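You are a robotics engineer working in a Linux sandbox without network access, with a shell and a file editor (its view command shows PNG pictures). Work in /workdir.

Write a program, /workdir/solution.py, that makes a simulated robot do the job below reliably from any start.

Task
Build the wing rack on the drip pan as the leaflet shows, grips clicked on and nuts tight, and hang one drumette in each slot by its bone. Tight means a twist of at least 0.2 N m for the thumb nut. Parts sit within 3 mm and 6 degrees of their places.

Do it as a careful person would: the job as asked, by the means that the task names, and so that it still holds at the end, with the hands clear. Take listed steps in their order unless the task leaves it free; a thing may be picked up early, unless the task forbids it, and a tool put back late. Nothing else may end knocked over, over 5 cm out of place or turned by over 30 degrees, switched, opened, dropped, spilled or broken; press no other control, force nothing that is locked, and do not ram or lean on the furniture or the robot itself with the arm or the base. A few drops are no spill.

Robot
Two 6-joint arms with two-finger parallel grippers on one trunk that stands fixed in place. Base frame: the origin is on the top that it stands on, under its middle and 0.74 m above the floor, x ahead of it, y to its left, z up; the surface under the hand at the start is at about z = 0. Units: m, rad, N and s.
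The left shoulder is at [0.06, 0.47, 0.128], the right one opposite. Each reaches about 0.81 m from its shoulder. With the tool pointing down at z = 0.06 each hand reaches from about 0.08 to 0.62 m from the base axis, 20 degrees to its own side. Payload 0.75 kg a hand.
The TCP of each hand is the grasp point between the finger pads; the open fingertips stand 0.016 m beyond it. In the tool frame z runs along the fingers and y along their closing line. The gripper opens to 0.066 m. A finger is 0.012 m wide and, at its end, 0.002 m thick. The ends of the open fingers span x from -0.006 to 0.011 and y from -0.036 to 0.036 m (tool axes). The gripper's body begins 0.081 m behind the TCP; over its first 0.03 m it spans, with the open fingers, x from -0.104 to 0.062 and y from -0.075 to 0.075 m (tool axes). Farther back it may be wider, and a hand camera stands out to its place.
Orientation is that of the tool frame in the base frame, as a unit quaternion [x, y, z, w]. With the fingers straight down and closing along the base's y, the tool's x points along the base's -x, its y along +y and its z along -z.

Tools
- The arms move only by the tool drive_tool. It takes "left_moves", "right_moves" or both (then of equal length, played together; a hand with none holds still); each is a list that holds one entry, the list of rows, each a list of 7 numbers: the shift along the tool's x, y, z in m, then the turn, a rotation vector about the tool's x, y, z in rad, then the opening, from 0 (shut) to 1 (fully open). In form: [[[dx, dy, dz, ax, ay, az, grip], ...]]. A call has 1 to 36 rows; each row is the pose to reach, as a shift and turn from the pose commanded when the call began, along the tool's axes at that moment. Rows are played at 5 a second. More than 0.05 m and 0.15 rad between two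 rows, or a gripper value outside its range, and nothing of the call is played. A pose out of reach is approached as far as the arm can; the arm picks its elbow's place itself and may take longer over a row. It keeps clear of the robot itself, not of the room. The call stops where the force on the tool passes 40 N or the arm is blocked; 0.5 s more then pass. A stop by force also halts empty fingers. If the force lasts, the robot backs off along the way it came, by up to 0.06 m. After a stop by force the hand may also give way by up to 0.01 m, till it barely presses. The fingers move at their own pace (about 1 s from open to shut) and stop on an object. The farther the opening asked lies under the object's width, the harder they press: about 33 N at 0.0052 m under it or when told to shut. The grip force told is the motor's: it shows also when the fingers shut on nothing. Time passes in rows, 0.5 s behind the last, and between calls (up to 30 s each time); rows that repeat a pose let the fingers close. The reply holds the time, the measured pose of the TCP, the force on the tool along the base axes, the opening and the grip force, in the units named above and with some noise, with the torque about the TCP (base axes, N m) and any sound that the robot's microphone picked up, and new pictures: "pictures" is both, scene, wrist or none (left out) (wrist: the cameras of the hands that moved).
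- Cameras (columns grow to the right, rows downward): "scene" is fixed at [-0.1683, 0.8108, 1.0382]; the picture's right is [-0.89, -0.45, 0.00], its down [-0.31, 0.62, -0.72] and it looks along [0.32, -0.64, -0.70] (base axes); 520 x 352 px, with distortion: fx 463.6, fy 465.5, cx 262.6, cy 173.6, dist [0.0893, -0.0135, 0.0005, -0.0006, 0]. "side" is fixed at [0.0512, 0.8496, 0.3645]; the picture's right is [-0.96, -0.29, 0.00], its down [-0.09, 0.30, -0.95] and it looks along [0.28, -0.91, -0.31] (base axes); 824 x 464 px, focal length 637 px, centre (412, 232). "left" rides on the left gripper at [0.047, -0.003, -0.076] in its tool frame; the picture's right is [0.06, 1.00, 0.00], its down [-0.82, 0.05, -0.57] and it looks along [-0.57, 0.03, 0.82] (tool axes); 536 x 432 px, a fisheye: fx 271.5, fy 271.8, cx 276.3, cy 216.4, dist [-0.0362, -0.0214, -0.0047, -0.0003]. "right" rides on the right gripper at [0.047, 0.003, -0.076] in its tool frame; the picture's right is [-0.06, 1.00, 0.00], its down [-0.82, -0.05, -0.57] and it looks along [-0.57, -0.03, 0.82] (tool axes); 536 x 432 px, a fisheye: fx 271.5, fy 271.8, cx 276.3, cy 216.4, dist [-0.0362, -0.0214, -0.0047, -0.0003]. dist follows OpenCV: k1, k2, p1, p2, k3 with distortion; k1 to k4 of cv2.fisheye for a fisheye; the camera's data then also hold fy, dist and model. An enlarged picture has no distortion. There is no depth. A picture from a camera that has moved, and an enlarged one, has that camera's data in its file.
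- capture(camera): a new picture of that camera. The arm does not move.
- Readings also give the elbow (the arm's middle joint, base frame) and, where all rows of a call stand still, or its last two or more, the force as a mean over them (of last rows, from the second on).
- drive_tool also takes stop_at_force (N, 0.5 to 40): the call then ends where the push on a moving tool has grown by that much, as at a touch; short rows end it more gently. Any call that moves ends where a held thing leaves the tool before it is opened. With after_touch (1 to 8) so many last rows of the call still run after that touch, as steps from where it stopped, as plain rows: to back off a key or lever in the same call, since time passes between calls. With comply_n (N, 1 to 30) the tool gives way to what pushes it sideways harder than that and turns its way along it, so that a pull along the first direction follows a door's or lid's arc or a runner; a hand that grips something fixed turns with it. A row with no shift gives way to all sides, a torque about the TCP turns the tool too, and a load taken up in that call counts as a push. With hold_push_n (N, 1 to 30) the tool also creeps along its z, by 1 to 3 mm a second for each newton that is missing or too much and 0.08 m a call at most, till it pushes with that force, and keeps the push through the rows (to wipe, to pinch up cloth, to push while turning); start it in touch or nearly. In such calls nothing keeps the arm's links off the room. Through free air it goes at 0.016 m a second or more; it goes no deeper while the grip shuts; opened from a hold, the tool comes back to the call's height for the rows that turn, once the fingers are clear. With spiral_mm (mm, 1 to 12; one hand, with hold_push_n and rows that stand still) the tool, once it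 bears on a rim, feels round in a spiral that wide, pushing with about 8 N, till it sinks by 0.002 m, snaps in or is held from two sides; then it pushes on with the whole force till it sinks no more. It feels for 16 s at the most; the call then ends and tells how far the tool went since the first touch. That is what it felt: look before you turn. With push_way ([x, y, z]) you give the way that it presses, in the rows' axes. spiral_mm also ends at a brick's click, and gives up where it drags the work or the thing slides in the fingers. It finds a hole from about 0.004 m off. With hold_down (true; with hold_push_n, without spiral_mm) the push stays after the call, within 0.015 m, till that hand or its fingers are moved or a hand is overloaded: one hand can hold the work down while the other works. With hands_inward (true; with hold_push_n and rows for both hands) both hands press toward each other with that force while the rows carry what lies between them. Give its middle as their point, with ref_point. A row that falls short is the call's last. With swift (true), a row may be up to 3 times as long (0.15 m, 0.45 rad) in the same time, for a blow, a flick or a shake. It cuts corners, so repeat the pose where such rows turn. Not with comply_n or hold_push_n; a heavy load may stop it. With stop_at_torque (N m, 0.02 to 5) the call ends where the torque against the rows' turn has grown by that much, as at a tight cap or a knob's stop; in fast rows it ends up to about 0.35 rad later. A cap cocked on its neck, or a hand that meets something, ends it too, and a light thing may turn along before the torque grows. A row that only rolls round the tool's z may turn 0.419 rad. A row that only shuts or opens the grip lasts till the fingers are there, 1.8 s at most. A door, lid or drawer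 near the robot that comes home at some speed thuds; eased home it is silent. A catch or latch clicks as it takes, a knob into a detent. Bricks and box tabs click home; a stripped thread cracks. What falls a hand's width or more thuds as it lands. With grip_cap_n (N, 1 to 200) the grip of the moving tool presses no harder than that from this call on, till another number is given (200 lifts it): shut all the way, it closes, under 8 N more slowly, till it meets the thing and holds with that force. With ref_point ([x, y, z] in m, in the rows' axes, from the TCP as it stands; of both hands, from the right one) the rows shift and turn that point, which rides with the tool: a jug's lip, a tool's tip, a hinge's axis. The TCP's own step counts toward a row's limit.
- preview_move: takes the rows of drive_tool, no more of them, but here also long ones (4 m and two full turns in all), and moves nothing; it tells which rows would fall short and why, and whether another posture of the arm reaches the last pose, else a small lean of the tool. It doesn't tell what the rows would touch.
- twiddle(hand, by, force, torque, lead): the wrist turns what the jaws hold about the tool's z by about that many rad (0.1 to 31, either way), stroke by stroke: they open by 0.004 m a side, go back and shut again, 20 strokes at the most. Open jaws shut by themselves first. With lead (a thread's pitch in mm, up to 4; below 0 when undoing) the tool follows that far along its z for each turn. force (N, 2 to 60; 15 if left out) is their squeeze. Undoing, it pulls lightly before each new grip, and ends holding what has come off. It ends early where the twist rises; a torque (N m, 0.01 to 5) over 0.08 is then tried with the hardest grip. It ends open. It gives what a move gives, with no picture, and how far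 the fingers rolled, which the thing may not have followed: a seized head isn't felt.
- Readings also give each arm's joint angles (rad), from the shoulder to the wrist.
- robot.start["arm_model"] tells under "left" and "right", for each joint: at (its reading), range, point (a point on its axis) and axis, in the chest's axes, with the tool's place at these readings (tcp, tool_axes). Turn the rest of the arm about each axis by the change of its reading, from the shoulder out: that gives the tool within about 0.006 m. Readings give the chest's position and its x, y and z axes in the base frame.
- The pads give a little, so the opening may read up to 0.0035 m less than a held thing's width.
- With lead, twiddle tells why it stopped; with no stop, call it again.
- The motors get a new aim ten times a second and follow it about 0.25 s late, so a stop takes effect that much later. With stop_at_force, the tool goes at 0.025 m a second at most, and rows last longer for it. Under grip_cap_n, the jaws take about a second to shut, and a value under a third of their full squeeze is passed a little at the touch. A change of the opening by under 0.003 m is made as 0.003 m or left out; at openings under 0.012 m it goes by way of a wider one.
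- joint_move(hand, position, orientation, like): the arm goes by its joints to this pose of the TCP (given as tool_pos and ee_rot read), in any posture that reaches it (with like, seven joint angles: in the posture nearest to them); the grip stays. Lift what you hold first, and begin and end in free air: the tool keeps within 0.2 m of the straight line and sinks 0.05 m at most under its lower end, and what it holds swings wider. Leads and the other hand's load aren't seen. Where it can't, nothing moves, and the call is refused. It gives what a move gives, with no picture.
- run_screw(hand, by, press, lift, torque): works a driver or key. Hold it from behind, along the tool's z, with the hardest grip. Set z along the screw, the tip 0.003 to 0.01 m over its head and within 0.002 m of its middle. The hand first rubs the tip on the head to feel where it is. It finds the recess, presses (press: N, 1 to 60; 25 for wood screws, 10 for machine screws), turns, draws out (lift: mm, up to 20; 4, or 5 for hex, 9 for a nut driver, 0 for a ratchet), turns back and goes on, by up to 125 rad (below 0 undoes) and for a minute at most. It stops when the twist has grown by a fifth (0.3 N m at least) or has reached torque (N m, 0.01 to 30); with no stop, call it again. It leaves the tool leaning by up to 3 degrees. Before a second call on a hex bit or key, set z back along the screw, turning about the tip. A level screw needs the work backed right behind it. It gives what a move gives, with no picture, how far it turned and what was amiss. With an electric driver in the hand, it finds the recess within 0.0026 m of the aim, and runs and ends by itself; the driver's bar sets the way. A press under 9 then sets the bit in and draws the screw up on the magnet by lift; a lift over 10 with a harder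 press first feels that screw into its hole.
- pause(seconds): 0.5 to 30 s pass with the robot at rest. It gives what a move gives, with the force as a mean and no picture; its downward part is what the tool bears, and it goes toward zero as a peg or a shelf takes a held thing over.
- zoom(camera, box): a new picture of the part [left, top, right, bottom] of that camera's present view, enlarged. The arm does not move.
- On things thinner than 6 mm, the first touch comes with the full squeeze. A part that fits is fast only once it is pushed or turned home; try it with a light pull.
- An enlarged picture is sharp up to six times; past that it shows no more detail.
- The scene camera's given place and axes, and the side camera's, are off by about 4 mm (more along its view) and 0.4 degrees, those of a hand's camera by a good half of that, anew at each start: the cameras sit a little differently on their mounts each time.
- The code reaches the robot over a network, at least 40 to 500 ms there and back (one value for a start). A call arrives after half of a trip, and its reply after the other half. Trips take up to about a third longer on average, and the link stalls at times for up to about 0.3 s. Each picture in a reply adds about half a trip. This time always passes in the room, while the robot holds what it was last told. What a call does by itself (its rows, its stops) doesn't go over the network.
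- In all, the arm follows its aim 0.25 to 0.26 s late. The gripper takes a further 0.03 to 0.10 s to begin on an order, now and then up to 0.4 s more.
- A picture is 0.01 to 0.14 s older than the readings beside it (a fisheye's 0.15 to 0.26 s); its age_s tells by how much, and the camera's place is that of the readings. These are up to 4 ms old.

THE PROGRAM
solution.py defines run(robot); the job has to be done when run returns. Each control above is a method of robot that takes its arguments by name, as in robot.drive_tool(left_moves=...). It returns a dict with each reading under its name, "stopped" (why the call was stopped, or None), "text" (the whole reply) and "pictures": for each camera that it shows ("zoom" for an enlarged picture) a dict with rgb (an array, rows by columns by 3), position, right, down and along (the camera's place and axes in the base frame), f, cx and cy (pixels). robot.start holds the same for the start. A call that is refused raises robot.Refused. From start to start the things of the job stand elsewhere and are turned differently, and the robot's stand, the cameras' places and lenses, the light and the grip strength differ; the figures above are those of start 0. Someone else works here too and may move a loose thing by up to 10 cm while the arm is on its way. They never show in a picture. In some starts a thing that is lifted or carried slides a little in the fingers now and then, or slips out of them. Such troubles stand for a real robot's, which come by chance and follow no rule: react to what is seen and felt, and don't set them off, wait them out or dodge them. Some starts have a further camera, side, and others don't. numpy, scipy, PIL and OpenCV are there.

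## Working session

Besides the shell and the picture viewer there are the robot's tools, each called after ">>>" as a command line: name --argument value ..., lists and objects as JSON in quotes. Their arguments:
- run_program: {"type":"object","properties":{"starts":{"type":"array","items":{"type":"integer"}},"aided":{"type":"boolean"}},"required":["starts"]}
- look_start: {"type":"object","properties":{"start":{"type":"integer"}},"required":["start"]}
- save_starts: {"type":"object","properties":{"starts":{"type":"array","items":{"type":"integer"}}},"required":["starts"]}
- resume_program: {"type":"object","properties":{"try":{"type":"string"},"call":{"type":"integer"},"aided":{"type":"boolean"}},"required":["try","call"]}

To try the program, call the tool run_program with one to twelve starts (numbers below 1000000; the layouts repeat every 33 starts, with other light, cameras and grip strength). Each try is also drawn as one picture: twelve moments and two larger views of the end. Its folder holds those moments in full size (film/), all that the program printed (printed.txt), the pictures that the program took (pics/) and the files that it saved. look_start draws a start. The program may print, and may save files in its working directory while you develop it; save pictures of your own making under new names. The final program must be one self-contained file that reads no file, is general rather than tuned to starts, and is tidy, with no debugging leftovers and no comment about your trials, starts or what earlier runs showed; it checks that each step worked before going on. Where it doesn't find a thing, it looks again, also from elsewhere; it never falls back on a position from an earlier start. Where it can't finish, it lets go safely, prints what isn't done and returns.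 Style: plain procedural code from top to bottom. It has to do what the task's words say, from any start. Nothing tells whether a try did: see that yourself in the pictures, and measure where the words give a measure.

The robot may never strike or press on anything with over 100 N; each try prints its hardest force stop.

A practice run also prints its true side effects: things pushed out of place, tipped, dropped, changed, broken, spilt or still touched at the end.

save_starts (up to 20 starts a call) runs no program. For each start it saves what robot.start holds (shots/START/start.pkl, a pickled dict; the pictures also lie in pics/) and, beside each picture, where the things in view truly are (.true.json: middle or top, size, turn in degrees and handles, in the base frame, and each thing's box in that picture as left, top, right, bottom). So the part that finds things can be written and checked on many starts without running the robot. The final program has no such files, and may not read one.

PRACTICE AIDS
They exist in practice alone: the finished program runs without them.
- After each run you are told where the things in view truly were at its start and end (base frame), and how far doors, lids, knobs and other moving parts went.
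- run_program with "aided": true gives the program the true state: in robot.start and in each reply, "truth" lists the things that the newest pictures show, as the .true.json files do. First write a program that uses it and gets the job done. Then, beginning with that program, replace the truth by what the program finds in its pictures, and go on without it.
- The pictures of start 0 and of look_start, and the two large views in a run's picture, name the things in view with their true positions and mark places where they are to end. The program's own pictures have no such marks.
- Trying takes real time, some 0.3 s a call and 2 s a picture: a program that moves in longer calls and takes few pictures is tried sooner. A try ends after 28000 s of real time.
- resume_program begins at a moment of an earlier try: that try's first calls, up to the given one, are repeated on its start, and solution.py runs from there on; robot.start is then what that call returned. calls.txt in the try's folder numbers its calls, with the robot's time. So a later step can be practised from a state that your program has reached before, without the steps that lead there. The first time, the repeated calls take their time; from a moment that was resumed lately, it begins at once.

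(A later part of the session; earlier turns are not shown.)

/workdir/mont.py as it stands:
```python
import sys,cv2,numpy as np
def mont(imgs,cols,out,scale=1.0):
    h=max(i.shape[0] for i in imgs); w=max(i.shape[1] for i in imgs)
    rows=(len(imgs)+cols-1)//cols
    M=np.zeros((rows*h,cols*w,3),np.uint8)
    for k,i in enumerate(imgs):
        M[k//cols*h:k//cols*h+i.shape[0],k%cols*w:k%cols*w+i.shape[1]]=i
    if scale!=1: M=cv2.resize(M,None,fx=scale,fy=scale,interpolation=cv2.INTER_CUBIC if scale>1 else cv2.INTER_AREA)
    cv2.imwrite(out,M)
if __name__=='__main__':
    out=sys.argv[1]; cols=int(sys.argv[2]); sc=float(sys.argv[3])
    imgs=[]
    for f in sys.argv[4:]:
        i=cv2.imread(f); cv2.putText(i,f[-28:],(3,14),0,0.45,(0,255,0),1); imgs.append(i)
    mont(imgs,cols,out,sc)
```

```bash
cd /workdir && cat src/70_job.py src/80_main.py src/90_dev.py
```

```text
# ---------------------------------------------------------------- the steps of the leaflet

POST_FOOT = PAN_FLOOR
PLATE_FOOT = POST_FOOT + SHOULDER
RACK_TOP = PLATE_FOOT + PLATE_TOP
HANGING = RACK_TOP - 68.3
THREAD = 6.0
JOB = dict(done=[])


def look_at_place(hand, thing, place, shift=1.5):
    """Look for a thing at a place on the pan, from where the hand is and if need be from others. Tells how far off it is."""
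    name = thing["name"]
    sigma = spread(3, 0.8 if name == "drumette" else 2, STANDING[name][3] / 2, 1.5)
    support = [] if name == "plate" else bearers(name, place)[-1:]
    travel(hand, aim_of(hand), rest=1)
    for swing in (0, 0.9, -0.9):
        middle = target(name, place)[0] + thing["shape"]["bulk"][:, 2].max() * UP
        views = [look_from(hand, middle, bearing(middle - shoulder(hand)) + swing, 0.19, 15 * DEG, 5 * DEG) if swing else wide_view(hand)]
        carry_along(8 if swing else shift)
        set_thing(thing, target(name, place), sigma)
        if support and (swing or shift > 2) and fit(views, support, 0.3)[0] >= 0.3:
            set_thing(thing, target(name, place), sigma)
        if support:
            views.append(close_view(hand, outline_of(thing), 25))
        match_oval(views, thing)
        if min(fit(views, [thing] + support, 0.3)) >= 0.3 and (name == "drumette" or looks_right(views[0], thing)):
            note("seated", name, off_target(thing, place) * 1000, "lean", turn_vector(thing["value"][1] @ seat_pose(place)[1].T) / DEG)
            return norm(off_target(thing, place))
    raise Lost(thing)


def check_seated(hand, thing, place, tolerance=3 * MM):
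    """Look whether a thing that was let go sits in its place; if so it belongs to the pan from now on."""
    if look_at_place(hand, thing, place, 5 if thing["name"] == "nut" else 1.5) > tolerance + 2 * MM * (thing["name"] == "drumette"):
        raise Lost(thing)
    thing["seat"] = place


def click_on(hand, grip, place):
    LINK["heard"] = ""
    lower_into(hand, grip, place, (RIB_TOP - TAB_TOP) * MM, 24)
    if "snap" not in LINK["heard"]:
        press(hand, 32)
    if "snap" not in LINK["heard"]:
        raise Trouble("the grip did not click")
    let_go(hand, 6 * MM)


def set_in_ring(hand, cup, place):
    lower_into(hand, cup, place, (RING_TOP - PAN_FLOOR) * MM, 4)
    let_go(hand)


def plug_in(hand, post, place):
    lower_into(hand, post, place, (SOCKET_TOP - POST_FOOT) * MM, 15)
    let_go(hand)


def lay_on_posts(hand, plate, place):
    lower_into(hand, plate, place, (STUD_TOP - SHOULDER) * MM, 5, roll=0.003)
    let_go(hand)


def twist_on(hand):
    return LINK["reading"][hand + "_wrist_torque"][2]


def run_down(hand, angle, step, force, idle):
    """Turn the held nut by about this angle, stroke by stroke. Tells whether it got snug; idle collects the twists before."""
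    width, things = opening(hand) + 0.013, surroundings(hand, THINGS)
    half = next((half for half in np.arange(1.4, 0.6, -0.1) if abs(ARM[hand]["joints"][5]) + half < 2.95 and all(
        clearance(turned_by(aim_of(hand), way * half), width, things) > 0.012 for way in (1, -1))), 0.6)
    for stroke in range(int((angle + half) / (2 * half))):
        if stroke:
            roll(hand, -2 * half, width)
            miss = settle(hand, 1.5 * MM, 3 * MM, roll=0.05)
        if not roll(hand, 2 * half if stroke else half, 0, step, grip_cap_n=force, stop_at_torque=0.2):
            return True
        idle.append(twist_on(hand))
        note("   stroke", half, (tool_pose(hand)[0] - aim_of(hand)[0]) * 1000, twist_on(hand), opening(hand) * 1000)
    return False


def tighten(hand, friction):
    """Twist on in small steps. Tells whether the nut has twice withstood well over the twist that is asked."""
    twists = [0]
    press(hand, 5)
    while len(twists) < 11 and sum(twist > 0.36 for twist in twists) < 2 and opening(hand) > 0.021:
        roll(hand, 0.09, 0, 0.04)
        twists.append(twist_on(hand) - friction)
    press(hand, 0)
    note("twists", np.array(twists) * 100, "friction", friction, opening(hand) * 1000)
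    return sum(twist > 0.26 for twist in twists) >= 2


def screw_on(hand, nut, place):
    """Set the nut on its stud, run it down lightly, then with fresh grips turn it snug and tight."""
    def release():
        set_thing(nut, target("nut", place), spread(2, 2))
        set_grip(hand, 0.045)
        move(hand, raised(compose(nut["value"], nut["grasp"]["pose"]), 0.045))

    lower_into(hand, nut, raised(place, THREAD * MM), (STUD_TOP - SHOULDER - PLATE_TOP - THREAD) * MM, 3)
    press(hand, 0)
    idle = []
    snug = run_down(hand, 30, 0.41, 10, idle)
    for _ in range(8):
        release()
        look_at_place(hand, nut, place, 5)
        seize(hand, nut, nut["grasp"])
        if not snug:
            snug = run_down(hand, 13, 0.12, 200, idle)
        elif tighten(hand, np.median(idle or [0.06])):
            return release()
        else:
            snug = False
    raise Trouble("the nut does not get tight")


def hang(hand, drumette, place):
    """Slide the bone into its slot from the side, and let the knuckle down on the plate."""
    def at(out):
        return place[0] * [1, out / SLOT_SEAT, 1], place[1]

    def go(out, lift, step):
        move(hand, raised(tool_for(drumette, target("drumette", at(out))), lift * MM), step)

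    take_aim(hand, drumette, at(80), 0.07)
    neck = drumette["value"][0] + drumette["value"][1] @ [0, 0, 0.06]
    go(80, 7, 0.015)
    go(58, 7, 0.01)
    miss = settle(hand, 0.8 * MM, 2.5 * MM, neck)
    go(SLOT_SEAT, 7, 0.006)
    note("hang miss", miss * 1000, "in", off_target(drumette, place) * 1000, LINK["reading"][hand + "_ft_force"])
    go(SLOT_SEAT, 1, 0.004)
    settle(hand, 1.2 * MM, 2 * MM, neck)
    note("hang down", off_target(drumette, place) * 1000, LINK["reading"][hand + "_ft_force"])
    let_go(hand)


def working_place(pan):
    """The pose of the pan, near its present one, in which the arms reach all of the rack best."""
    pos, yaw = pan["value"][0], heading(pan)
    things = [(pose_of(one), one["shape"]) for one in THINGS if one["value"] is not None and one is not pan and not one["seat"]] + FIXTURES
    free = min(least_gap([(pan["value"], PAN_BULK)], things), 0.008)

    def worth(pose):
        far, near, middle = (pose[0] + pose[1] @ [x * MM, 0, 0.15] for x in (SOCKET_X, -SOCKET_X, 0))
        margins = [max(spare_reach(hand, (far, pointing_down(0))) - 0.006 * (hand == "left") for hand in HANDS),
                   spare_reach("right", (far, pointing_down(90 * DEG, 25 * DEG))),
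                   spare_reach("left", (middle, pointing_down(0, 20 * DEG))), norm(near[:2]) - 0.11]
        return min(*margins, 0.015) - 0.05 * abs(pose[0][1] - pos[1]) - 0.02 * abs(bearing(pose[1][:, 0]))

    poses = [(np.array([x, pos[1] + dy, 0]), spin(yaw + change)) for x in np.arange(0.225, 0.28, 0.005)
             for dy in np.arange(-0.06, 0.041, 0.005) for change in np.arange(-12, 13, 2) * DEG]
    for goal in sorted(poses, key=worth, reverse=True):
        way = [(pos + share * (goal[0] - pos), spin(yaw + share * (bearing(goal[1][:, 0]) - yaw))) for share in (1, 0.75, 0.5, 0.25)]
        if all(least_gap([(pose, PAN_BULK)], things) >= free - MM for pose in way):
            note("working place", goal[0] * 1000, bearing(goal[1][:, 0]) / DEG, worth(goal) * 1000, "from", pos * 1000, yaw / DEG)
            return goal
    raise Trouble("there is no room to draw the pan nearer")


def draw_pan_nearer():
    """Slide the pan by its ring to where both posts are in reach from straight above."""
    pan = named("pan")[0]
    goal = working_place(pan)
    riders = [thing for thing in THINGS if thing["seat"]]
    for thing in riders:
        thing["value"] = None
    plan = plan_move(pan, pan["value"], goal)
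    carry_along()
    hand = plan["hand"]
    take(hand, pan, plan["grasp"])
    for _ in range(4):
        miss = flat(goal[0] - pose_of(pan)[0])
        note("slide", miss * 1000, (bearing(goal[1][:, 0]) - heading(pan)) / DEG)
        if norm(miss) < 2 * MM:
            break
        pos, rot = aim_of(hand)
        move(hand, (pos + miss, spin(bearing(goal[1][:, 0]) - heading(pan)) @ rot), 0.006)
    pos, rot = tool_pose(hand)
    move(hand, (flat(pos) + aim_of(hand)[0] * UP, rot), 0.005)
    let_go(hand)
    set_thing(pan, (flat(pan["value"][0]), spin(heading(pan))), spread(3, 0.2, 2))
    carry_along()
    rise(hand, 0.06)
    examine(hand, pan)
    carry_along()


def from_outside(hand, grasp, pose):
    """The fingers close along the rack, and the hand leans away from it."""
    pan = named("pan")[0]["value"]
    return (pose[1][:, 0] @ pan[1][:, 1]) * np.sign((pose[0] - pan[0]) @ pan[1][:, 1]) > 0.75


FLOOR_DEPOTS = [seat(x, y, PAN_FLOOR) for x in (-75, 75) for y in (-42, 42)]
PLATE_DEPOTS = [seat(x, 0, RACK_TOP) for x in (-92, 92)]
# per kind: how it is fitted, how far it is lifted at either end, which grasps suit its place, and where it may be regrasped
FITTING = dict(grip=(click_on, (0.012, 0.015), lambda hand, grasp, pose: grasp["offset"] == 0 and abs(grasp["pitch"]) < 35, FLOOR_DEPOTS),
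               cup=(set_in_ring, (0.012, 0.015), None, FLOOR_DEPOTS),
               post=(plug_in, (0.03, 0.04), None, []),
               plate=(lay_on_posts, (0.02, 0.023), None, []),
               nut=(screw_on, (0.012, 0.018), lambda hand, grasp, pose: grasp["pitch"] == 0 and pose[1][0, 0] < -0.8, PLATE_DEPOTS),
               drumette=(hang, (0.02, 0.008), from_outside, []))


def plan_route(name, place):
    """The first move on the easiest way of any loose thing of this kind to the place; it may end at a depot."""
    _, lifts, suits, depots = FITTING[name]
    goal, loose = seat_pose(place), [thing for thing in named(name) if thing["value"] is not None and not thing["seat"]]
    if not loose:
        raise Lost(next(thing for thing in named(name) if not thing["seat"]))
    if name == "drumette":
        loose = sorted(loose, key=lambda thing: -thing["value"][0][1] * np.sign(place[0][1]))[:(len(loose) - 1) % 6 + 1]
        loose = sorted(loose, key=lambda thing: norm(thing["value"][0] - goal[0]))[:2]
    plans = [dict(plan_move(thing, thing["value"], goal, lifts, suits), place=place) for thing in loose]
    for depot in depots if min(plan["cost"] for plan in plans) > 6 else ():
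        for thing in loose:
            if all(one is thing or one["value"] is None or one["name"] in ("pan", "plate") or norm(one["value"][0] - seat_pose(depot)[0]) > 0.04 for one in THINGS):
                plan = plan_move(thing, thing["value"], seat_pose(depot))
                cost = plan["cost"] + plan_move(thing, seat_pose(depot), goal, lifts, suits)["cost"] + 2
                plans.append(dict(plan, cost=cost, place=depot))
    plan = min(plans, key=lambda plan: plan["cost"])
    if plan["cost"] == np.inf:
        raise Trouble(f"no {name} can be reached")
    note("plan", name, plan["hand"], "cost", plan["cost"], {k: plan["grasp"][k] for k in ("pitch", "offset", "opening")}, "to", plan["place"][0] * 1000, "from", plan["thing"]["value"][0] * 1000)
    return plan


def install(name, place):
    """Bring one thing of this kind to its place, by way of a depot if need be."""
    fit_in, lifts = FITTING[name][:2]
    for _ in range(8):
        try:
            plan = plan_route(name, place)
            hand, thing, goal = plan["hand"], plan["thing"], turned_by(plan["place"], plan["yaw"])
            take(hand, thing, plan["grasp"])
            rise(hand, lifts[0], 0.008)
            keep_state("holding")
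            if plan["place"] is place:
                fit_in(hand, thing, goal)
                return check_seated(hand, thing, goal)
            set_down(hand, thing, goal)
        except Lost as lost:
            note("LOST", lost)
            find_again(lost.thing)
    raise Trouble(f"a {name} could not be brought to its place")


def steps():
    slots = (2.5 - np.arange(6)) * SLOT_PITCH
    return ([(f"grip {k + 1}", install, "grip", seat(0, y, TAB_TOP)) for k, y in enumerate((-RIB_Y, RIB_Y))]
            + [("steam cup", install, "cup", seat(0, 0, PAN_FLOOR)), ("room to work", draw_pan_nearer)]
            + [(f"post {k + 1}", install, "post", seat(x, 0, POST_FOOT)) for k, x in enumerate((-SOCKET_X, SOCKET_X))]
            + [("plate", install, "plate", seat(0, 0, PLATE_FOOT))]
            + [(f"nut {k + 1}", install, "nut", seat(x, 0, RACK_TOP)) for k, x in enumerate((-SOCKET_X, SOCKET_X))]
            + [(f"{hand} drumette {k + 1}", install, "drumette", seat(x, side_of(hand) * SLOT_SEAT, HANGING))
               for hand in HANDS for k, x in enumerate(slots)])
def assemble():
    for label, step, *details in steps():
        if label not in JOB["done"]:
            note("STEP", label)
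            step(*details)
            JOB["done"].append(label)
            keep_state(label.replace(" ", "_"))


def run(robot):
    set_up(robot)
    survey()
    keep_state("surveyed")
    assemble()
# ---------------------------------------------------------------- development only
import pickle, traceback, os, time as _time, copy as _copy
np.set_printoptions(precision=1, suppress=True, linewidth=200)
DEV = dict(n=0, calls=0, log=None, t0=0)


def note(*a):
    if DEV["log"] is None:
        DEV["log"] = open("log.txt", "w")
    print("%4d %6.1f" % (DEV["calls"], LINK["reading"]["time"]), *["%.2f" % x if isinstance(x, (float, np.floating)) else x for x in a], file=DEV["log"], flush=True)


def keep_state(name):
    shapes = {id(s): k for k, s in SHAPES.items()}
    saved = [(t, t["shape"]) for t in THINGS]
    for t, s in saved:
        t["shape"] = shapes.get(id(s), s)
    pickle.dump((ARM, BELIEF, THINGS, DEV["calls"], {k: v for k, v in LINK["reading"].items() if k not in ("pictures", "arm_model")}, FIXTURES, globals().get("JOB")), open("state_%s.pkl" % name, "wb"))
    for t, s in saved:
        t["shape"] = s
    note("state", name)


def take_state(data):
    a, b, c, DEV["calls"], reading, f, job = data
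    ARM.clear(); ARM.update(a); BELIEF.clear(); BELIEF.update(b); THINGS[:] = c; FIXTURES[:] = f
    LINK["reading"] = reading
    if job is not None:
        JOB.clear(); JOB.update(job)
    for t in THINGS:
        if isinstance(t["shape"], str) or "corners" not in t["shape"]:
            t["shape"] = SHAPES[t["name"]]
        for k, v in dict(plan=None, home=t["value"], inspected=t["name"] not in ("grip", "cup", "nut"), lost=False).items():
            t.setdefault(k, v)
    for k, (pose, shape) in enumerate(FIXTURES):
        if "corners" not in shape:
            shape["corners"] = shape["bulk"]


def resume(robot, run, name):
    import glob
    LINK["robot"] = robot
    take_state(pickle.load(open(glob.glob("/workdir/runs/%s*/state_%s.pkl" % (run, name))[0], "rb")))
    DEV["n"] = 100 * (len(glob.glob("/workdir/runs/*")) % 9 + 1) * 0


_call, _match, _make_view, _run = call, match, make_view, run


def call(control, **arguments):
    reply = _call(control, **arguments)
    DEV["calls"] += 1
    if "left_tool_pos" in reply:
        extra = [l for l in reply["text"].split("\n") if l and not l.startswith(("left_", "right_", "chest", "time")) and "joints allow" not in l]
        if extra or reply["stopped"]:
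            note("  *", control, reply["stopped"], " | ".join(extra)[:400])
    with open("replies.pkl", "ab") as f:
        pickle.dump((DEV["calls"], control, arguments, {k: v for k, v in reply.items() if k != "pictures"}, {h: _copy.deepcopy({k: ARM[h].get(k) for k in ("joints", "command", "way", "bias")}) for h in HANDS}), f)
    return reply


def make_view(hand, picture):
    view = _make_view(hand, picture)
    DEV["n"] += 1
    view["n"] = DEV["n"]
    pickle.dump(dict(view, image=cv2.imencode(".png", picture["rgb"])[1]), open("view_%03d.pkl" % DEV["n"], "wb"))
    return view


def overlay(view, things, text=""):
    image = np.ascontiguousarray(view["image"][..., ::-1]).clip(0, 255).astype(np.uint8)
    solids = blockers(view)
    for t in things:
        if t["value"] is not None:
            for u in expected_edges(view, t, solids)[1]:
                cv2.circle(image, tuple(int(x) for x in u * 16), 12, (0, 255, 0), -1, cv2.LINE_AA, 4)
    cv2.putText(image, str(text), (3, 16), 0, 0.5, (255, 255, 0), 1)
    return image


def match(views, things, need=np.inf):
    if DEV.get("offline") or np.isinf(need).all():
        return _match(views, things, need)
    DEV["f"] = DEV.get("f", 0) + 1
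    name = "%03d_%d" % (views[-1]["n"] if views else 0, DEV["f"])
    saved = DEV["log"]; DEV["log"] = open(os.devnull, "w"); keep_state("fit" + name); DEV["log"] = saved
    pickle.dump(([v["n"] for v in views], [[t is x for x in THINGS].index(True) for t in things], need), open("args_fit%s.pkl" % name, "wb"))
    before = [t["value"] for t in things]
    results = _match(views, things, need)
    shares = np.array([r["share"] for r in results])
    note("fit", name, " ".join("%s %.2f d%s r%s" % (t["name"], s, (t["value"][0] - b[0]) * 1000, turn_vector(t["value"][1] @ b[1].T) / DEG) for t, s, b in zip(things, shares, before)), "" if (shares >= need).all() else "REJECTED")
    for v in views:
        cv2.imwrite("fit_%s_%03d.jpg" % (name, v["n"]), overlay(v, things, name + " " + " ".join("%s %.2f" % (t["name"], s) for t, s in zip(things, shares))))
    return results


def run(robot):
    t0 = _time.time()
    try:
        _run(robot)
    except Exception:
        print(traceback.format_exc()[-900:])
        note(traceback.format_exc())
    note("end", "real", _time.time() - t0, "cpu", _time.process_time(), "rss", __import__("resource").getrusage(0).ru_maxrss // 1000)
    keep_state("end")
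```

View /workdir/start0/pics/000_scene.png

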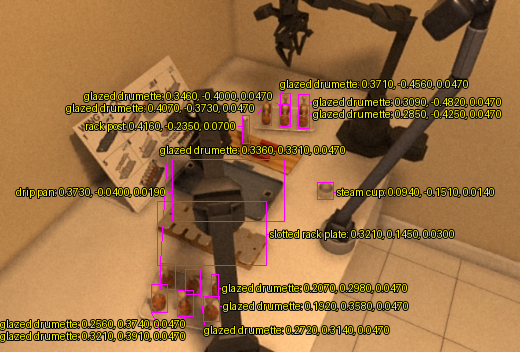

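```bash
cd /workdir && ls && cat dv.py && cat t61.py && cat lg.sh lgs.sh && cat fv.py && ls runs | tail -40
```

```text
__pycache__
ba.py
ba1.pkl
build.sh
cal.pkl
cal_007_start0.pkl
cal_007_start4.pkl
cal_b0.pkl
cal_b4.pkl
cam.py
cl.py
dv.py
e4.py
edge.py
explore2.py
explore3.py
explore_head.py
fakebot.py
fv.py
kin.py
ld.py
lg.sh
lgs.sh
mont.py
ms.py
pics
runs
shots
solution.py
src
src_bak1
src_bak2
src_bak3
st.py
st2.py
start0
t1.py
t10.py
t11.py
t12.py
t13.py
t14.py
t15.py
t16.py
t17.py
t18.py
t19.py
t2.py
t20.py
t21.py
t22.py
t23.py
t24.py
t25.py
t26.py
t27.py
t28.py
t29.py
t3.py
t30.py
t31.py
t32.py
t33.py
t4.py
t40.py
t41.py
t42.py
t43.py
t44.py
t45.py
t46.py
t5.py
t50.py
t51.py
t52.py
t53.py
t54.py
t55.py
t56.py
t57.py
t6.py
t60.py
t61.py
t62.py
t63.py
t64.py
t7.py
t8.py
t9.py
v
x.py
import pickle,glob,copy,time,sys,os,json
for f in sorted(glob.glob('/workdir/src/*.py')): exec(compile(open(f).read(),f,'exec'))
np.set_printoptions(precision=2,suppress=True,linewidth=200)
from mont import mont
DEV['offline']=True; DEV['log']=sys.stdout; make_view=_make_view
class Fake: pass
def rundir(run): return glob.glob(f'/workdir/runs/{run}*')[0] if not os.path.isdir(f'/workdir/runs/{run}') else f'/workdir/runs/{run}'
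def state(run,name): take_state(pickle.load(open(f'{rundir(run)}/state_{name}.pkl','rb')))
def view_of(run,n):
    v=pickle.load(open(f'{rundir(run)}/view_{n:03d}.pkl','rb')); v['image']=cv2.GaussianBlur(cv2.imdecode(v['image'],1).astype(np.float32),(0,0),0.7); return v
def fit_case(run,name):
    name=os.path.basename(glob.glob(f'{rundir(run)}/args_fit{name}*')[0])[8:-4]
    state(run,'fit'+name); a,b,need=pickle.load(open(f'{rundir(run)}/args_fit{name}.pkl','rb')); return [view_of(run,n) for n in a],[THINGS[k] for k in b],need
def replies(run):
    f=open(f'{rundir(run)}/replies.pkl','rb'); out=[]
    while True:
        try: out.append(pickle.load(f))
        except EOFError: return out
def bgr(view): return np.ascontiguousarray(view['image'][...,::-1]).clip(0,255).astype(np.uint8)
def draw(view,things,sc=1,text=''):
    I=cv2.resize(bgr(view),None,fx=sc,fy=sc,interpolation=cv2.INTER_CUBIC); B=blockers(view)
    for t in things:
        if t['value'] is None: continue
        for u in expected_edges(view,t,B)[1]: cv2.circle(I,tuple(int(x) for x in ((u+.5)*sc-.5)*16),14,(0,255,0),-1,cv2.LINE_AA,4)
    cv2.putText(I,str(text),(3,16),0,0.5,(255,255,0),1); return I
from dv import *
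kind=sys.argv[1]; out=[]
for d in sys.argv[2:]:
    for r in sorted(glob.glob(f'/workdir/runs/{d}*')):
        r=os.path.basename(r)
        ns=[int(l.split()[-1]) for l in open(rundir(r)+'/log.txt') if ' close '+kind in l]
        if not ns: continue
        state(r,'surveyed')
        for k,t in enumerate(named(kind)):
            if len(ns)<2*k+2: continue
            views=[view_of(r,n) for n in ns[2*k:2*k+2]]
            t0=time.time()
            print(int(r.split('start')[-1])%33,end=' ')
            ok=fit_best(views,[t],guesses_for(t),sure=1 if kind=='grip' else 0.55)
            print('     ',ok,'lean',(turn_vector(spin(-heading(t))@t['value'][1]) if kind=='grip' else turn_onto(UP,t['value'][1][:,2]))/DEG,'low %.1f'%(lowest_of(t['value'],t['shape'])*1000),'t %.1f'%(time.time()-t0))
            if tilt_of(t['value'][1])>4*DEG:
                for v in views:
                    I=draw(v,[t],1,int(r.split('start')[-1])%33); s=260/max(I.shape[:2]); out.append(cv2.resize(I,None,fx=s,fy=s,interpolation=cv2.INTER_AREA))
if out: mont(out,6,'v/a.png',1.0)
#!/bin/bash
# lg.sh run from to [width]: compact log
awk -v a=$2 -v b=$3 '$1+0>=a && $1+0<=b && $1 ~ /^[0-9]+$/' runs/$1*/log.txt | grep -v -e " state " -e " either " -e " stroke " | sed -e 's/  */ /g' -e 's/\[ /[/g' -e 's/ \]/]/g' -e "s/'//g" | cut -c1-${4:-170}
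#!/bin/bash
# very compact log: no good fits
./lg.sh "$@" | grep -v -e " fit .*[^D] $" -e "heard: snap" -e "out of reach"
import sys,glob,cv2
from mont import mont
# fv.py run cols scale name...   (montage of the fit overlays)
run=glob.glob(f'/workdir/runs/{sys.argv[1]}*')[0]
fs=[f for n in sys.argv[4:] for f in sorted(glob.glob(f'{run}/fit_{n}*.jpg'))]
def sq(I):
    s=536/max(I.shape[:2]); return cv2.resize(I,None,fx=s,fy=s) if s!=1 else I
mont([sq(cv2.imread(f)) for f in fs],int(sys.argv[2]),'/workdir/v/a.png',float(sys.argv[3])); print([f.split('/')[-1] for f in fs])
017_start0
018_start0
019_start0
020_start0
021_start0
022_start0
023_start0
024_start0
025_start0
026_start0
027_start0
028_start0
029_start0
030_start0
031_start34
031_start35
031_start36
031_start37
031_start38
031_start39
032_start66
032_start67
032_start68
032_start69
032_start70
032_start71
032_start72
032_start73
032_start74
032_start75
032_start76
032_start77
033_start101
033_start79
033_start82
033_start83
033_start84
033_start90
033_start92
off0
```

```bash
cd /workdir && (python t61.py nut 033 2>&1 | cut -c1-200; cp v/a.png v/nut.png; python t61.py cup 033 2>&1 | cut -c1-200)
```

```text
2   62  111.6 best nut 24 of 27 first 0.17 -17 top [(24, 0.46, 39), (20, 0.3, 2), (22, 0.24, -10)]
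      True lean [89.24  7.48 -0.  ] low 1.6 t 3.0
2   62  111.6 best nut 0 of 27 first 0.52 49 top [(0, 0.52, 49), (1, 0.53, 42), (26, 0.33, 9)]
      True lean [ 0.21  0.03 -0.  ] low 9.8 t 2.7
13   62  114.1 best nut 0 of 27 first 0.48 47 top [(0, 0.48, 47), (1, 0.49, 39), (26, 0.35, 17)]
      True lean [ 0.23  0.01 -0.  ] low 0.4 t 3.2
13   62  114.1 best nut 0 of 2 first 0.53 45 top [(0, 0.53, 45), (1, 0.55, 43)]
      True lean [ 0.24  0.12 -0.  ] low 9.0 t 0.2
16   62  112.1 best nut 0 of 27 first 0.48 46 top [(0, 0.48, 46), (3, 0.51, 45), (1, 0.48, 39)]
      True lean [ 0.19 -0.14  0.  ] low 0.3 t 3.0
16   62  112.1 best nut 1 of 2 first 0.55 37 top [(1, 0.61, 37), (0, 0.55, 37)]
      True lean [ 0.77  0.71 -0.  ] low 9.1 t 0.2
17   62  114.2 best nut 0 of 2 first 0.54 38 top [(0, 0.54, 38), (1, 0.56, 36)]
      True lean [ 0.2   0.18 -0.  ] low 9.3 t 0.2
17   62  114.2 best nut 16 of 27 first 0.22 -7 top [(16, 0.5, 43), (8, 0.45, 32), (1, 0.3, 1)]
      True lean [54.72 -0.2   0.  ] low 0.3 t 3.1
18   62  102.8 best nut 0 of 27 first 0.49 48 top [(0, 0.49, 48), (1, 0.48, 39), (26, 0.42, 33)]
      True lean [ 0.11 -0.14  0.  ] low -0.6 t 3.2
18   62  102.8 best nut 0 of 27 first 0.51 43 top [(0, 0.51, 43), (1, 0.54, 40), (26, 0.35, 13)]
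      True lean [ 0.21  0.2  -0.  ] low 8.6 t 2.3
24   62  103.9 best nut 0 of 27 first 0.50 51 top [(0, 0.5, 51), (1, 0.5, 42), (26, 0.33, 10)]
      True lean [ 0.16  0.07 -0.  ] low 9.7 t 2.7
24   62  103.9 best nut 0 of 27 first 0.43 35 top [(0, 0.43, 35), (1, 0.43, 29), (26, 0.23, -15)]
      True lean [-0.13 -0.1   0.  ] low 9.9 t 2.5
26   62  107.3 best nut 0 of 27 first 0.51 33 top [(0, 0.51, 33), (1, 0.51, 28), (26, 0.35, 9)]
      True lean [ 0.05  0.12 -0.  ] low 9.4 t 1.9
26   62  107.3 best nut 0 of 27 first 0.48 46 top [(0, 0.48, 46), (1, 0.48, 39), (26, 0.38, 23)]
      True lean [ 0.18 -0.12  0.  ] low 0.8 t 2.6
2   62  111.6 best cup 1 of 2 first 0.17 -26 top [(1, 0.61, 102), (0, 0.17, -26)]
      True lean [  1.08 -12.24   0.  ] low 0.3 t 0.4
13   62  114.1 best cup 0 of 2 first 0.63 124 top [(0, 0.63, 124), (1, 0.61, 106)]
      True lean [-0.05  0.14  0.  ] low 1.8 t 0.3
16   62  112.1 best cup 0 of 2 first 0.67 106 top [(0, 0.67, 106), (1, 0.67, 94)]
      True lean [ 0.07  0.02 -0.  ] low 1.5 t 0.3
17   62  114.2 best cup 0 of 7 first 0.55 96 top [(0, 0.55, 96), (6, 0.55, 83), (5, 0.55, 83)]
      True lean [ 0.01 -0.14  0.  ] low 1.1 t 1.1
18   62  102.8 best cup 0 of 19 first 0.28 9 top [(0, 0.28, 9), (18, 0.29, 0), (1, 0.27, -5)]
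      False lean [0. 0. 0.] low 2.0 t 2.3
24   62  103.9 best cup 0 of 19 first 0.54 94 top [(0, 0.54, 94), (4, 0.55, 82), (7, 0.54, 82)]
      True lean [ 0.05 -0.13  0.  ] low 1.9 t 2.1
26   62  107.3 best cup 0 of 2 first 0.63 124 top [(0, 0.63, 124), (1, 0.63, 110)]
      True lean [-0.1   0.15  0.  ] low 1.4 t 0.3
```

```bash
cd /workdir && for f in t62.py t63.py t64.py t29.py; do echo "## $f"; cat $f; done; cat x.py
```

```text
## t62.py
from dv import *
out=[]
for r,k,gi in (('033_start84',0,None),('033_start90',1,None),('032_start74',0,None)):
    ns=[int(l.split()[-1]) for l in open(rundir(r)+'/log.txt') if ' close grip' in l]
    state(r,'surveyed'); t=named('grip')[k]
    views=[view_of(r,n) for n in ns[2*k:2*k+2]]
    G=guesses_for(t); res=[]
    for g in G:
        set_thing(t,*g); m=match(views,[t])[0]; res.append(m)
        print(r,'%.2f %d'%(m['share'],m['count']),turn_vector(spin(-bearing(m['pose'][1][:,0]))@m['pose'][1])/DEG, m['pose'][0]*1000)
    for v in views:
        I=bgr(v); I=(255*(I/255.)**0.6).astype(np.uint8); s=520/max(I.shape[:2]); out.append(cv2.resize(I,None,fx=s,fy=s))
mont(out,3,'v/a.png',1.0)
## t63.py
from dv import *
def shape(bx,by,bh,cx,cy,top,bot,r):
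    body=rectangle(bx,by); cap=rectangle(cx,cy,r+0.2); style=dict(radius=r,kind=SMOOTH)
    upright=[line((x,y,0),(x,y,bh),(np.sign(x),0,0),(0,np.sign(y),0),2,cue=LESS_RED) for x,y in body]
    return make_shape([loop(cap,top,2,cue=LESS_RED,**style),loop(cap,bot,2,cap=UNDERSIDE,**style),
        loop(body,0,2,cap=UNDERSIDE,cue=LESS_RED),loop(body,bh,2),*upright],
        [prism(rectangle(cx-1,cy-1),bot+1,top-1),prism(body,0,bh)])
p=np.array([31,9,10.4,33,9,18,10.3,3])
cases=[]
for r,k,roll,z in (('033_start84',0,-90,0),('033_start90',1,90,0),('032_start70',0,-90,0),('032_start74',0,0,8),('033_start90',0,0,8),('033_start82',1,0,0),('032_start66',0,0,8),('032_start77',1,0,8)):
    ns=[int(l.split()[-1]) for l in open(rundir(r)+'/log.txt') if ' close grip' in l]
    state(r,'surveyed'); t=named('grip')[k]
    views=[view_of(r,n) for n in ns[2*k:2*k+2]]
    t['shape']=shape(*p)
    g=resting(t['shape'],spin(heading(t))@turn([roll*DEG,0,0]),flat(middle_of(t))+z*MM*UP)
    best=None
    for _ in range(3):
        set_thing(t,g,spread(4,0.1,4,0.2)); m=match(views,[t])[0]
        if best is None or m['share']>best['share']: best=m
    print(r,best['share'],turn_vector(spin(-bearing(best['pose'][1][:,0]))@best['pose'][1])/DEG, lowest_of(best['pose'],t['shape'])*1000)
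    cases.append((r,k,views,best['pose']))
def score(p):
    S=shape(*p); out=[]
    for r,k,views,pose in cases:
        state(r,'surveyed'); t=named('grip')[k]; t['shape']=S; set_thing(t,pose,spread(0.7,0.3,0.5,0.2))
        out.append(match(views,[t])[0]['share'])
    return np.array(out)
best=score(p); print(best)
for step in (0.6,0.3,0.15,0.15):
    for i in range(len(p)):
        for sgn in (1,-1):
            moved=False
            while True:
                q=p.copy(); q[i]+=sgn*step; s=score(q)
                if s.sum()>best.sum()+0.005: p,best,moved=q,s,True
                else: break
            if moved: break
    print(p,best,flush=True)
out=[]
for r,k,views,pose in cases[:2]+cases[5:6]:
    state(r,'surveyed'); t=named('grip')[k]; t['shape']=shape(*p); set_thing(t,pose,spread(0.7,0.3,0.5,0.2)); fit(views,[t])
    for v in views:
        I=draw(v,[t]); s=440/max(I.shape[:2]); out.append(cv2.resize(I,None,fx=s,fy=s))
mont(out,3,'v/a.png',1.0)
## t64.py
from dv import *
out=[]
for r,side in (('033_start82',-1),('032_start66',1)):
    state(r,'surveyed')
    P=np.array([t['value'][0] for t in named('drumette') if t['value'][0][1]*side>0])
    c=P.mean(0); u=np.linalg.svd(P-c)[2][0]; R=spin(bearing(u)); print(((P-c)@R*1000).round(1))
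    views=best_views([view_of(r,n) for n in range(1,29)],c,2)
    for v in views:
        for z in (0.010,):
            g=np.stack(np.meshgrid(np.arange(-130,130,.5),np.arange(-90,90,.5),z*1000),-1)[:,:,0]*MM
            I=sample(v['image'],project(v,g@R.T+flat(c)))[...,::-1].clip(0,255).astype(np.uint8).copy()
            for k in range(0,520,20): I[178:182,k]=(0,255,0)
            for k in range(0,360,20): I[k,258:262]=(0,255,0)
            out.append(I)
mont(out,2,'v/a.png',1.3)
## t29.py
from dv import *
state('012','end')
THINGS[:] = [o for o in THINGS if o['name']!='holder']
near, far = sorted((post["value"][0] for post in named("post")), key=lambda pos: pos[0])
FIXTURES.append((((near + far) / 2, spin(bearing(far - near))), SHAPES["board"]))
FIXTURES.append((named("plate")[0]["value"], SHAPES["rest"]))
named("grip")[0]["seat"] = seat(0, -RIB_Y, TAB_TOP)
for l,st,*d in steps()[1:3]:
    t0=time.time(); plan_route(*d); print(time.time()-t0)
named("grip")[1]["seat"] = seat(0, RIB_Y, TAB_TOP); named('cup')[0]['seat']=seat(0,0,3); carry_along()
t0=time.time(); g=working_place(named('pan')[0]); print(time.time()-t0); named('pan')[0]['value']=g; carry_along()
for l,st,*d in steps()[4:]:
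    t0=time.time(); p=plan_route(*d); print(l,time.time()-t0); p['thing']['seat']=turned_by(d[1],p['yaw']); carry_along()
def _run(robot):
    import resource
    set_up(robot)
    survey()
    keep_state("surveyed")
    note("rss", resource.getrusage(resource.RUSAGE_SELF).ru_maxrss / 1000)
    for thing in named("grip") + named("nut") + named("cup"):
        pos = thing["value"][0] + 0.01 * UP
        hand = "right" if pos[1] < 0.05 else "left"
        park(other(hand))
        yaw = bearing(pos - shoulder(hand))
        for swing in (0, 1.2):
            look_from(hand, pos, yaw + swing, 0.15, 10 * DEG, 20 * DEG)
            close_view(hand, outline_of(thing), 25)
            note("close", thing["name"], DEV["n"])
```

View /workdir/v/nut.png

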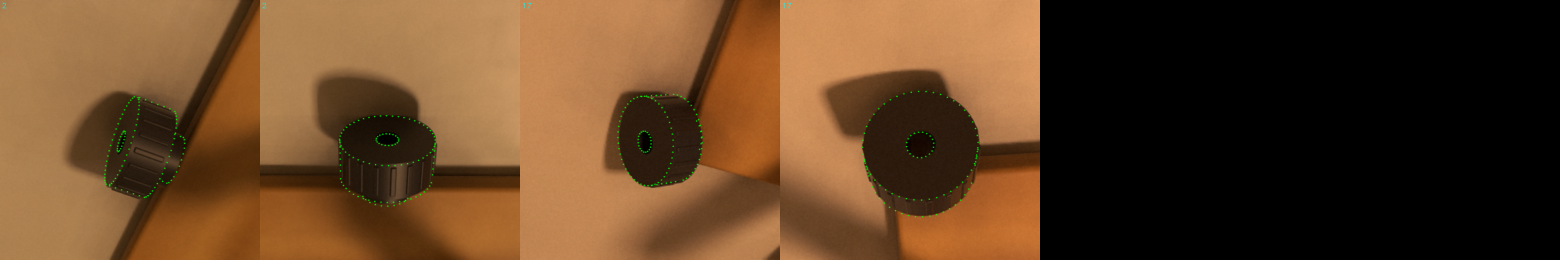

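```bash
cd /workdir && grep -h -e "\* drive" runs/031*/log.txt | sed -e 's/^ *[0-9]* *[0-9.]* *//' | cut -c1-150 | sed -e 's/[0-9.]\+/#/g' | sort | uniq -c | sort -rn | head -20; grep -h -e "twists" runs/02[2-9]*/log.txt runs/031*/log.txt | cut -c1-170; grep -h " take " runs/031*/log.txt runs/02[89]*/log.txt runs/030*/log.txt | awk '{print $4, $0}' | sed -e 's/miss.*width/width/' | awk '{print $1,$7,$9}' | sort | awk '{a[$1]=a[$1]" "$2"/"$3} END{for(k in a) print k, a[k]}'
```

```text
     20 * drive_tool None left hand out of reach, approached as far as the arm can: row # (row #: joint # at its end (# is at the shoulder); short by # m 
     10 * drive_tool None heard: snap
      6 * drive_tool None left hand out of reach, approached as far as the arm can: row # (row #: the arm is stretched; short by # m and # rad)
      6 * drive_tool None left hand out of reach, approached as far as the arm can: row # (row #: joint # at its end (# is at the shoulder); short by # 
      2 * drive_tool stopped in row # (right hand): the torque grew by the amount asked; the commanded pose is now the measured one stopped in row # (right ha
      2 * drive_tool stopped in row # (right hand): the held thing left the tool; the commanded pose is now the measured one stopped in row # (right hand): th
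      2 * drive_tool None right hand out of reach, approached as far as the arm can: row # (row #: joint # at its end (# is at the shoulder); short by # m
      1 * drive_tool stopped in row # (right hand): the torque grew by the amount asked; the commanded pose is now the measured one stopped in row # (right 
      1 * drive_tool stopped in row # (left hand): the torque grew by the amount asked; the commanded pose is now the measured one stopped in row # (left hand
      1 * drive_tool stopped in row # (left hand): the force on the tool passed its limit at # N (the readings are from after the stop); the commanded pose i
 452  748.2 twists [ 0.  23.5 31.5 38.5 45.5] friction 0.04 24.80
 577  972.5 twists [ 0. 24. 29. 30. 37. 41.] friction 0.06 25.20
 356  632.4 twists [ 0.  9. 21. 26. 30. 39. 36. 11. 11. 27. 25.] friction 0.05 23.30
 379  653.5 twists [ 0.   0.5  0.5  0.5  1.5  0.5 -3.5 -2.5  0.5  2.5  2.5] friction 0.07 24.60
 445  770.7 twists [ 0. 21. 16.  5. 25. 22. 35. 29.  5.  9. 20.] friction 0.06 24.10
 334  575.4 twists [ 0. -4. -1.  3.  1.  2.  3. -3. -2. -1.  3.] friction 0.07 24.90
 389  688.0 twists [ 0. 13. 24. 27. 31. 38. 37.] friction 0.06 24.50
pan  55.20/32.90 55.30/27.30 55.30/32.70 55.40/28.80
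nut  19.80/33.20 23.30/33.00 24.50/33.10 24.50/33.20 24.50/33.30 24.60/29.00 24.60/29.10 24.70/33.10 24.90/28.60 24.90/29.10 24.90/33.00 24.90/33.50 25.00/33.40 25.10/33.30 25.20/28.60 25.20/28.70 25.20/28.80 25.20/29.40 25.20/32.70 25.20/32.80 25.20/33.00 25.20/33.30 25.50/29.10
drumette  16.30/32.40 16.30/32.90 16.30/32.90 16.30/33.30
plate  5.50/28.70 5.50/32.80 5.70/33.00
cup  43.30/32.80 43.30/33.00 43.40/26.80 43.80/28.60
post  14.90/33.30 15.00/32.80 15.00/33.00 15.10/28.50 15.10/28.90 15.10/32.30 15.20/27.00 15.20/27.20
grip  16.20/29.10 16.30/32.50 16.30/33.30 16.30/33.50 16.40/32.70 16.40/32.80 16.50/28.90 16.50/29.10 16.50/29.20 16.50/29.30 16.60/27.20 16.60/33.00 16.80/19.80 16.80/20.50 16.80/26.90
```

```bash
cd /workdir && for s in 34 35 36 37 38 39; do echo "== $s"; grep -h -e " enter " -e " home " -e " seated " -e " plan " -e "working" runs/031_start$s/log.txt | grep -e post -e plate -e nut -e working | sed -e 's/  */ /g' -e 's/\[ /[/g' -e 's/ \]/]/g' -e "s/'//g" | cut -c1-140 | head -22; done
```

```text
== 34
 140 310.9 working place [255. -40.4 0.] -0.66 14.52 from [324.8 -35.4 -0.] -0.66
 155 341.2 plan post right cost 0.31 {pitch: 10, offset: 0, opening: 0.034} to [-136. 0. 4.] from [447.4 -231.2 8.7]
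 175 379.5 enter post miss [0.5 -0.7 -0.3] off [1.1 0.5 29.] depth 34.00 turn [0.5 -0.1 -0.1]
 177 383.6 home post off [-1.1 0.1 -0.9] [3.1, 1.8, 18.0]
 183 391.5 seated post [1.6 0.3 -0.3] lean [0. -0.8 0.]
 183 391.5 plan post right cost 0.12 {pitch: 10, offset: 0, opening: 0.034} to [136. 0. 4.] from [358.6 -228.5 9.]
 211 440.9 enter post miss [-1. 0.7 0.6] off [0.9 1.5 33.9] depth 34.00 turn [0.7 -0.4 -0.1]
 223 458.6 enter post miss [0.2 -0.8 -0.9] off [0.9 1.8 33.9] depth 34.00 turn [0.9 -0.4 0.3]
 235 476.1 enter post miss [0.3 0.5 -0.2] off [1.5 0.7 30.2] depth 34.00 turn [0.5 -0.4 -0.1]
 237 480.2 home post off [2. 13.8 26.] [-2.6, 3.2, 30.5]
 245 494.1 enter post miss [0.2 0.2 1.3] off [0.3 -0.2 27.4] depth 34.00 turn [0.1 -0. 0.1]
 247 498.3 home post off [1.4 14.7 23.3] [1.4, 8.9, 28.3]
== 35
== 36
 164 302.9 working place [245. 58.3 0.] -1.03 14.44 from [290.6 58.3 -0.1] -5.03
 177 329.4 plan post right cost 0.56 {pitch: 10, offset: 0, opening: 0.034} to [-136. 0. 4.] from [361.2 -134.6 8.5]
 194 358.8 enter post miss [0.2 -0.6 -1.2] off [-0.2 0.9 29.7] depth 34.00 turn [0.2 0.1 0.1]
 196 362.2 home post off [-0.3 1.2 1.] [-1.0, 2.8, 16.1]
 202 368.7 seated post [-0. 0.9 -1.2] lean [0.4 0. 1.1]
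 202 368.7 plan post right cost 1.12 {pitch: 30, offset: 0, opening: 0.034} to [136. 0. 4.] from [449.9 -134.9 8.1]
 220 396.7 enter post miss [0.5 0.2 1.3] off [0.1 0.7 29.5] depth 34.00 turn [0.3 -0.5 -0.2]
 222 400.1 home post off [2.5 -2.8 2.1] [0.4, 8.0, 13.8]
 228 406.5 seated post [-0.2 0.7 -1.1] lean [0. 0.3 -0.3]
 228 406.5 plan plate left cost 0.17 {pitch: 0, offset: 0, opening: 0.024} to [0. 0. 110.] from [322.6 254.9 18.7]
 250 439.8 enter plate miss [0.5 0. 2.] off [0.3 -1.3 12.8] depth 18.00 turn [-0.4 -0.3 -0.]
 252 442.1 home plate off [0.4 -0.7 0.8] [0.4, 0.3, 8.8]
 257 447.4 seated plate [1.5 0.3 0.9] lean [-0.3 0.2 0.2]
 257 447.4 plan nut right cost 1.71 {pitch: 0, offset: 0, opening: 0.042} to [-136. 0. 114.] from [549.1 -211.7 -1.5]
 279 485.1 enter nut miss [0.1 -1.3 -0.8] off [-0.7 0.5 0.1] depth 8.00 turn [0. 0. -0.2]
 281 486.8 home nut off [-0.3 -0.2 -0.5] [-0.1, -1.9, -5.2]
 318 562.1 seated nut [1.2 -0.3 1.8] lean [-0.2 0.4 0.]
 339 609.5 seated nut [0.9 -0.5 0.] lean [-0.1 -0.3 -0.1]
 361 637.8 seated nut [0.9 -0.1 0.2] lean [-0.2 -0.3 0.]
 361 637.8 plan nut right cost 3.84 {pitch: 0, offset: 0, opening: 0.042} to [-92. 0. 114.] from [406.3 -98.2 6.7]
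 378 667.4 plan nut left cost 0.39 {pitch: 0, offset: 0, opening: 0.042} to [136. 0. 114.] from [153.6 54.9 115.2]
 398 697.2 enter nut miss [0.4 -0.1 -0.1] off [-1.8 0.8 3.9] depth 8.00 turn [0.1 0.4 0.4]
== 37
== 38
 151 293.9 working place [240. 67.1 0.] -2.24 14.22 from [313.6 67.1 0.] -2.24
 165 317.8 plan post right cost 0.05 {pitch: 10, offset: 0, opening: 0.034} to [-136. 0. 4.] from [426.5 -151.8 7.7]
 179 345.9 enter post miss [0.2 0.4 0.6] off [0.1 2.1 29.4] depth 34.00 turn [0.6 -0.2 0.3]
 181 349.5 home post off [-0.4 1.3 0.4] [2.3, 5.7, 15.0]
 187 356.2 seated post [-0.2 0.1 -0.6] lean [-0.1 0.3 0.2]
 187 356.2 plan post right cost 1.11 {pitch: 30, offset: 0, opening: 0.034} to [136. 0. 4.] from [337.6 -162.7 7.5]
 205 386.8 enter post miss [0.4 0.3 -0.1] off [0.1 -2.4 25.4] depth 34.00 turn [-0.6 -0.7 0.3]
 207 390.3 home post off [1.6 -0.9 4.2] [1.0, 9.2, 15.2]
 223 410.6 enter post miss [-0.6 -0.2 1.2] off [1.3 0.4 30.7] depth 34.00 turn [0. -0.7 0.4]
 225 414.2 home post off [2.3 -1.7 3.1] [0.8, 8.3, 15.6]
 241 434.4 enter post miss [0.9 -0.5 -1.5] off [1.5 -0.5 31.2] depth 34.00 turn [-0.1 -0.5 0.3]
 252 447.6 enter post miss [0.3 -0.7 -1.8] off [0. 0.6 30.5] depth 34.00 turn [0.4 -0. -0.]
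 254 451.2 home post off [1.6 -0.4 0.9] [2.0, 9.6, 15.2]
 260 457.9 seated post [-0.1 0.9 -0.2] lean [0.6 0.3 -0.3]
 260 457.9 plan plate left cost 0.16 {pitch: 0, offset: 0, opening: 0.024} to [0. 0. 110.] from [319.7 253.5 20.3]
 285 496.8 enter plate miss [0.3 0.2 1.2] off [0.8 -0.1 14.7] depth 18.00 turn [-0.2 -0.5 0.1]
 287 499.4 home plate off [0.1 0.4 1.1] [-0.2, 0.4, 5.3]
 292 505.3 seated plate [0.3 0.7 1.1] lean [-0. -0. 0.2]
 292 505.3 plan nut right cost 2.75 {pitch: 0, offset: 0, opening: 0.042} to [-136. 0. 114.] from [492.7 -205.5 -3.5]
 315 545.3 enter nut miss [0.1 -1.7 7.5] off [-0.2 -4.2 7.8] depth 8.00 turn [-0.7 -0.2 -0.2]
 325 557.5 enter nut miss [-0.2 -0. 1.3] off [-0. 1. 0.6] depth 8.00 turn [0. -0.5 -0.2]
 327 559.4 home nut off [-0. 0.1 -0.8] [0.7, 4.7, -0.2]
== 39
 161 301.5 working place [250. 53.5 0.] -0.13 14.21 from [324.8 68.5 -0.] -2.13
 178 333.5 plan post right cost 0.47 {pitch: 10, offset: 0, opening: 0.034} to [-136. 0. 4.] from [504.3 -134.2 8.5]
 198 367.0 enter post miss [-0.6 -0. 1.] off [0.2 0.7 28.8] depth 34.00 turn [0.2 -0.1 -0.1]
 200 370.5 home post off [-2. -0.3 -0.6] [3.6, -0.5, 17.7]
 206 376.8 seated post [1.4 0.4 0.1] lean [0.1 -0.7 -0.1]
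 206 376.8 plan post right cost 1.12 {pitch: 30, offset: 0, opening: 0.034} to [136. 0. 4.] from [415.9 -134.7 8.4]
 226 407.2 enter post miss [-0.1 0.2 -2.] off [0.9 -0.2 28.6] depth 34.00 turn [-0.1 -0.1 0.]
 228 410.7 home post off [3.3 -2.9 -1.] [0.9, 6.2, 18.0]
 234 417.0 seated post [0.2 1.6 -0.8] lean [0.2 0.1 -0.7]
 234 417.0 plan plate left cost 0.15 {pitch: 0, offset: 0, opening: 0.024} to [0. 0. 110.] from [361.4 279.6 19.4]
 261 455.9 enter plate miss [0.2 0. 0.1] off [-0.1 0. 12.5] depth 18.00 turn [-0.3 -0.1 0.]
 263 458.4 home plate off [-0.3 -0.1 0.7] [0.5, -0.9, 6.1]
 268 464.0 seated plate [0.2 1.1 0.3] lean [-0.2 -0.4 -0.1]
 268 464.0 plan nut right cost 1.73 {pitch: 0, offset: 0, opening: 0.042} to [-136. 0. 114.] from [422.2 -89.3 5.9]
 282 491.8 enter nut miss [-0.1 0.5 1.4] off [-0.5 -0.5 1.8] depth 8.00 turn [0.1 0.2 -0.1]
 284 493.6 home nut off [-0.3 -0.8 -0.8] [1.4, 6.6, 0.2]
 318 552.8 seated nut [-0.5 -0.6 3.2] lean [0.1 -0.4 -0.]
 339 580.9 seated nut [0.2 -0.2 3.] lean [0. -0.4 0.]
 358 631.4 seated nut [0.4 -0.1 0.7] lean [0.1 -0.4 0.]
 378 672.1 seated nut [0.7 -0.2 -0.2] lean [0. -0.4 -0.]
 394 692.6 seated nut [-0.2 -0.3 -0.1] lean [0.2 -0.3 -0.]
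 394 692.6 plan nut right cost 3.77 {pitch: 10, offset: 0, opening: 0.042} to [-92. 0. 114.] from [556.5 -186.5 -2.5]
```

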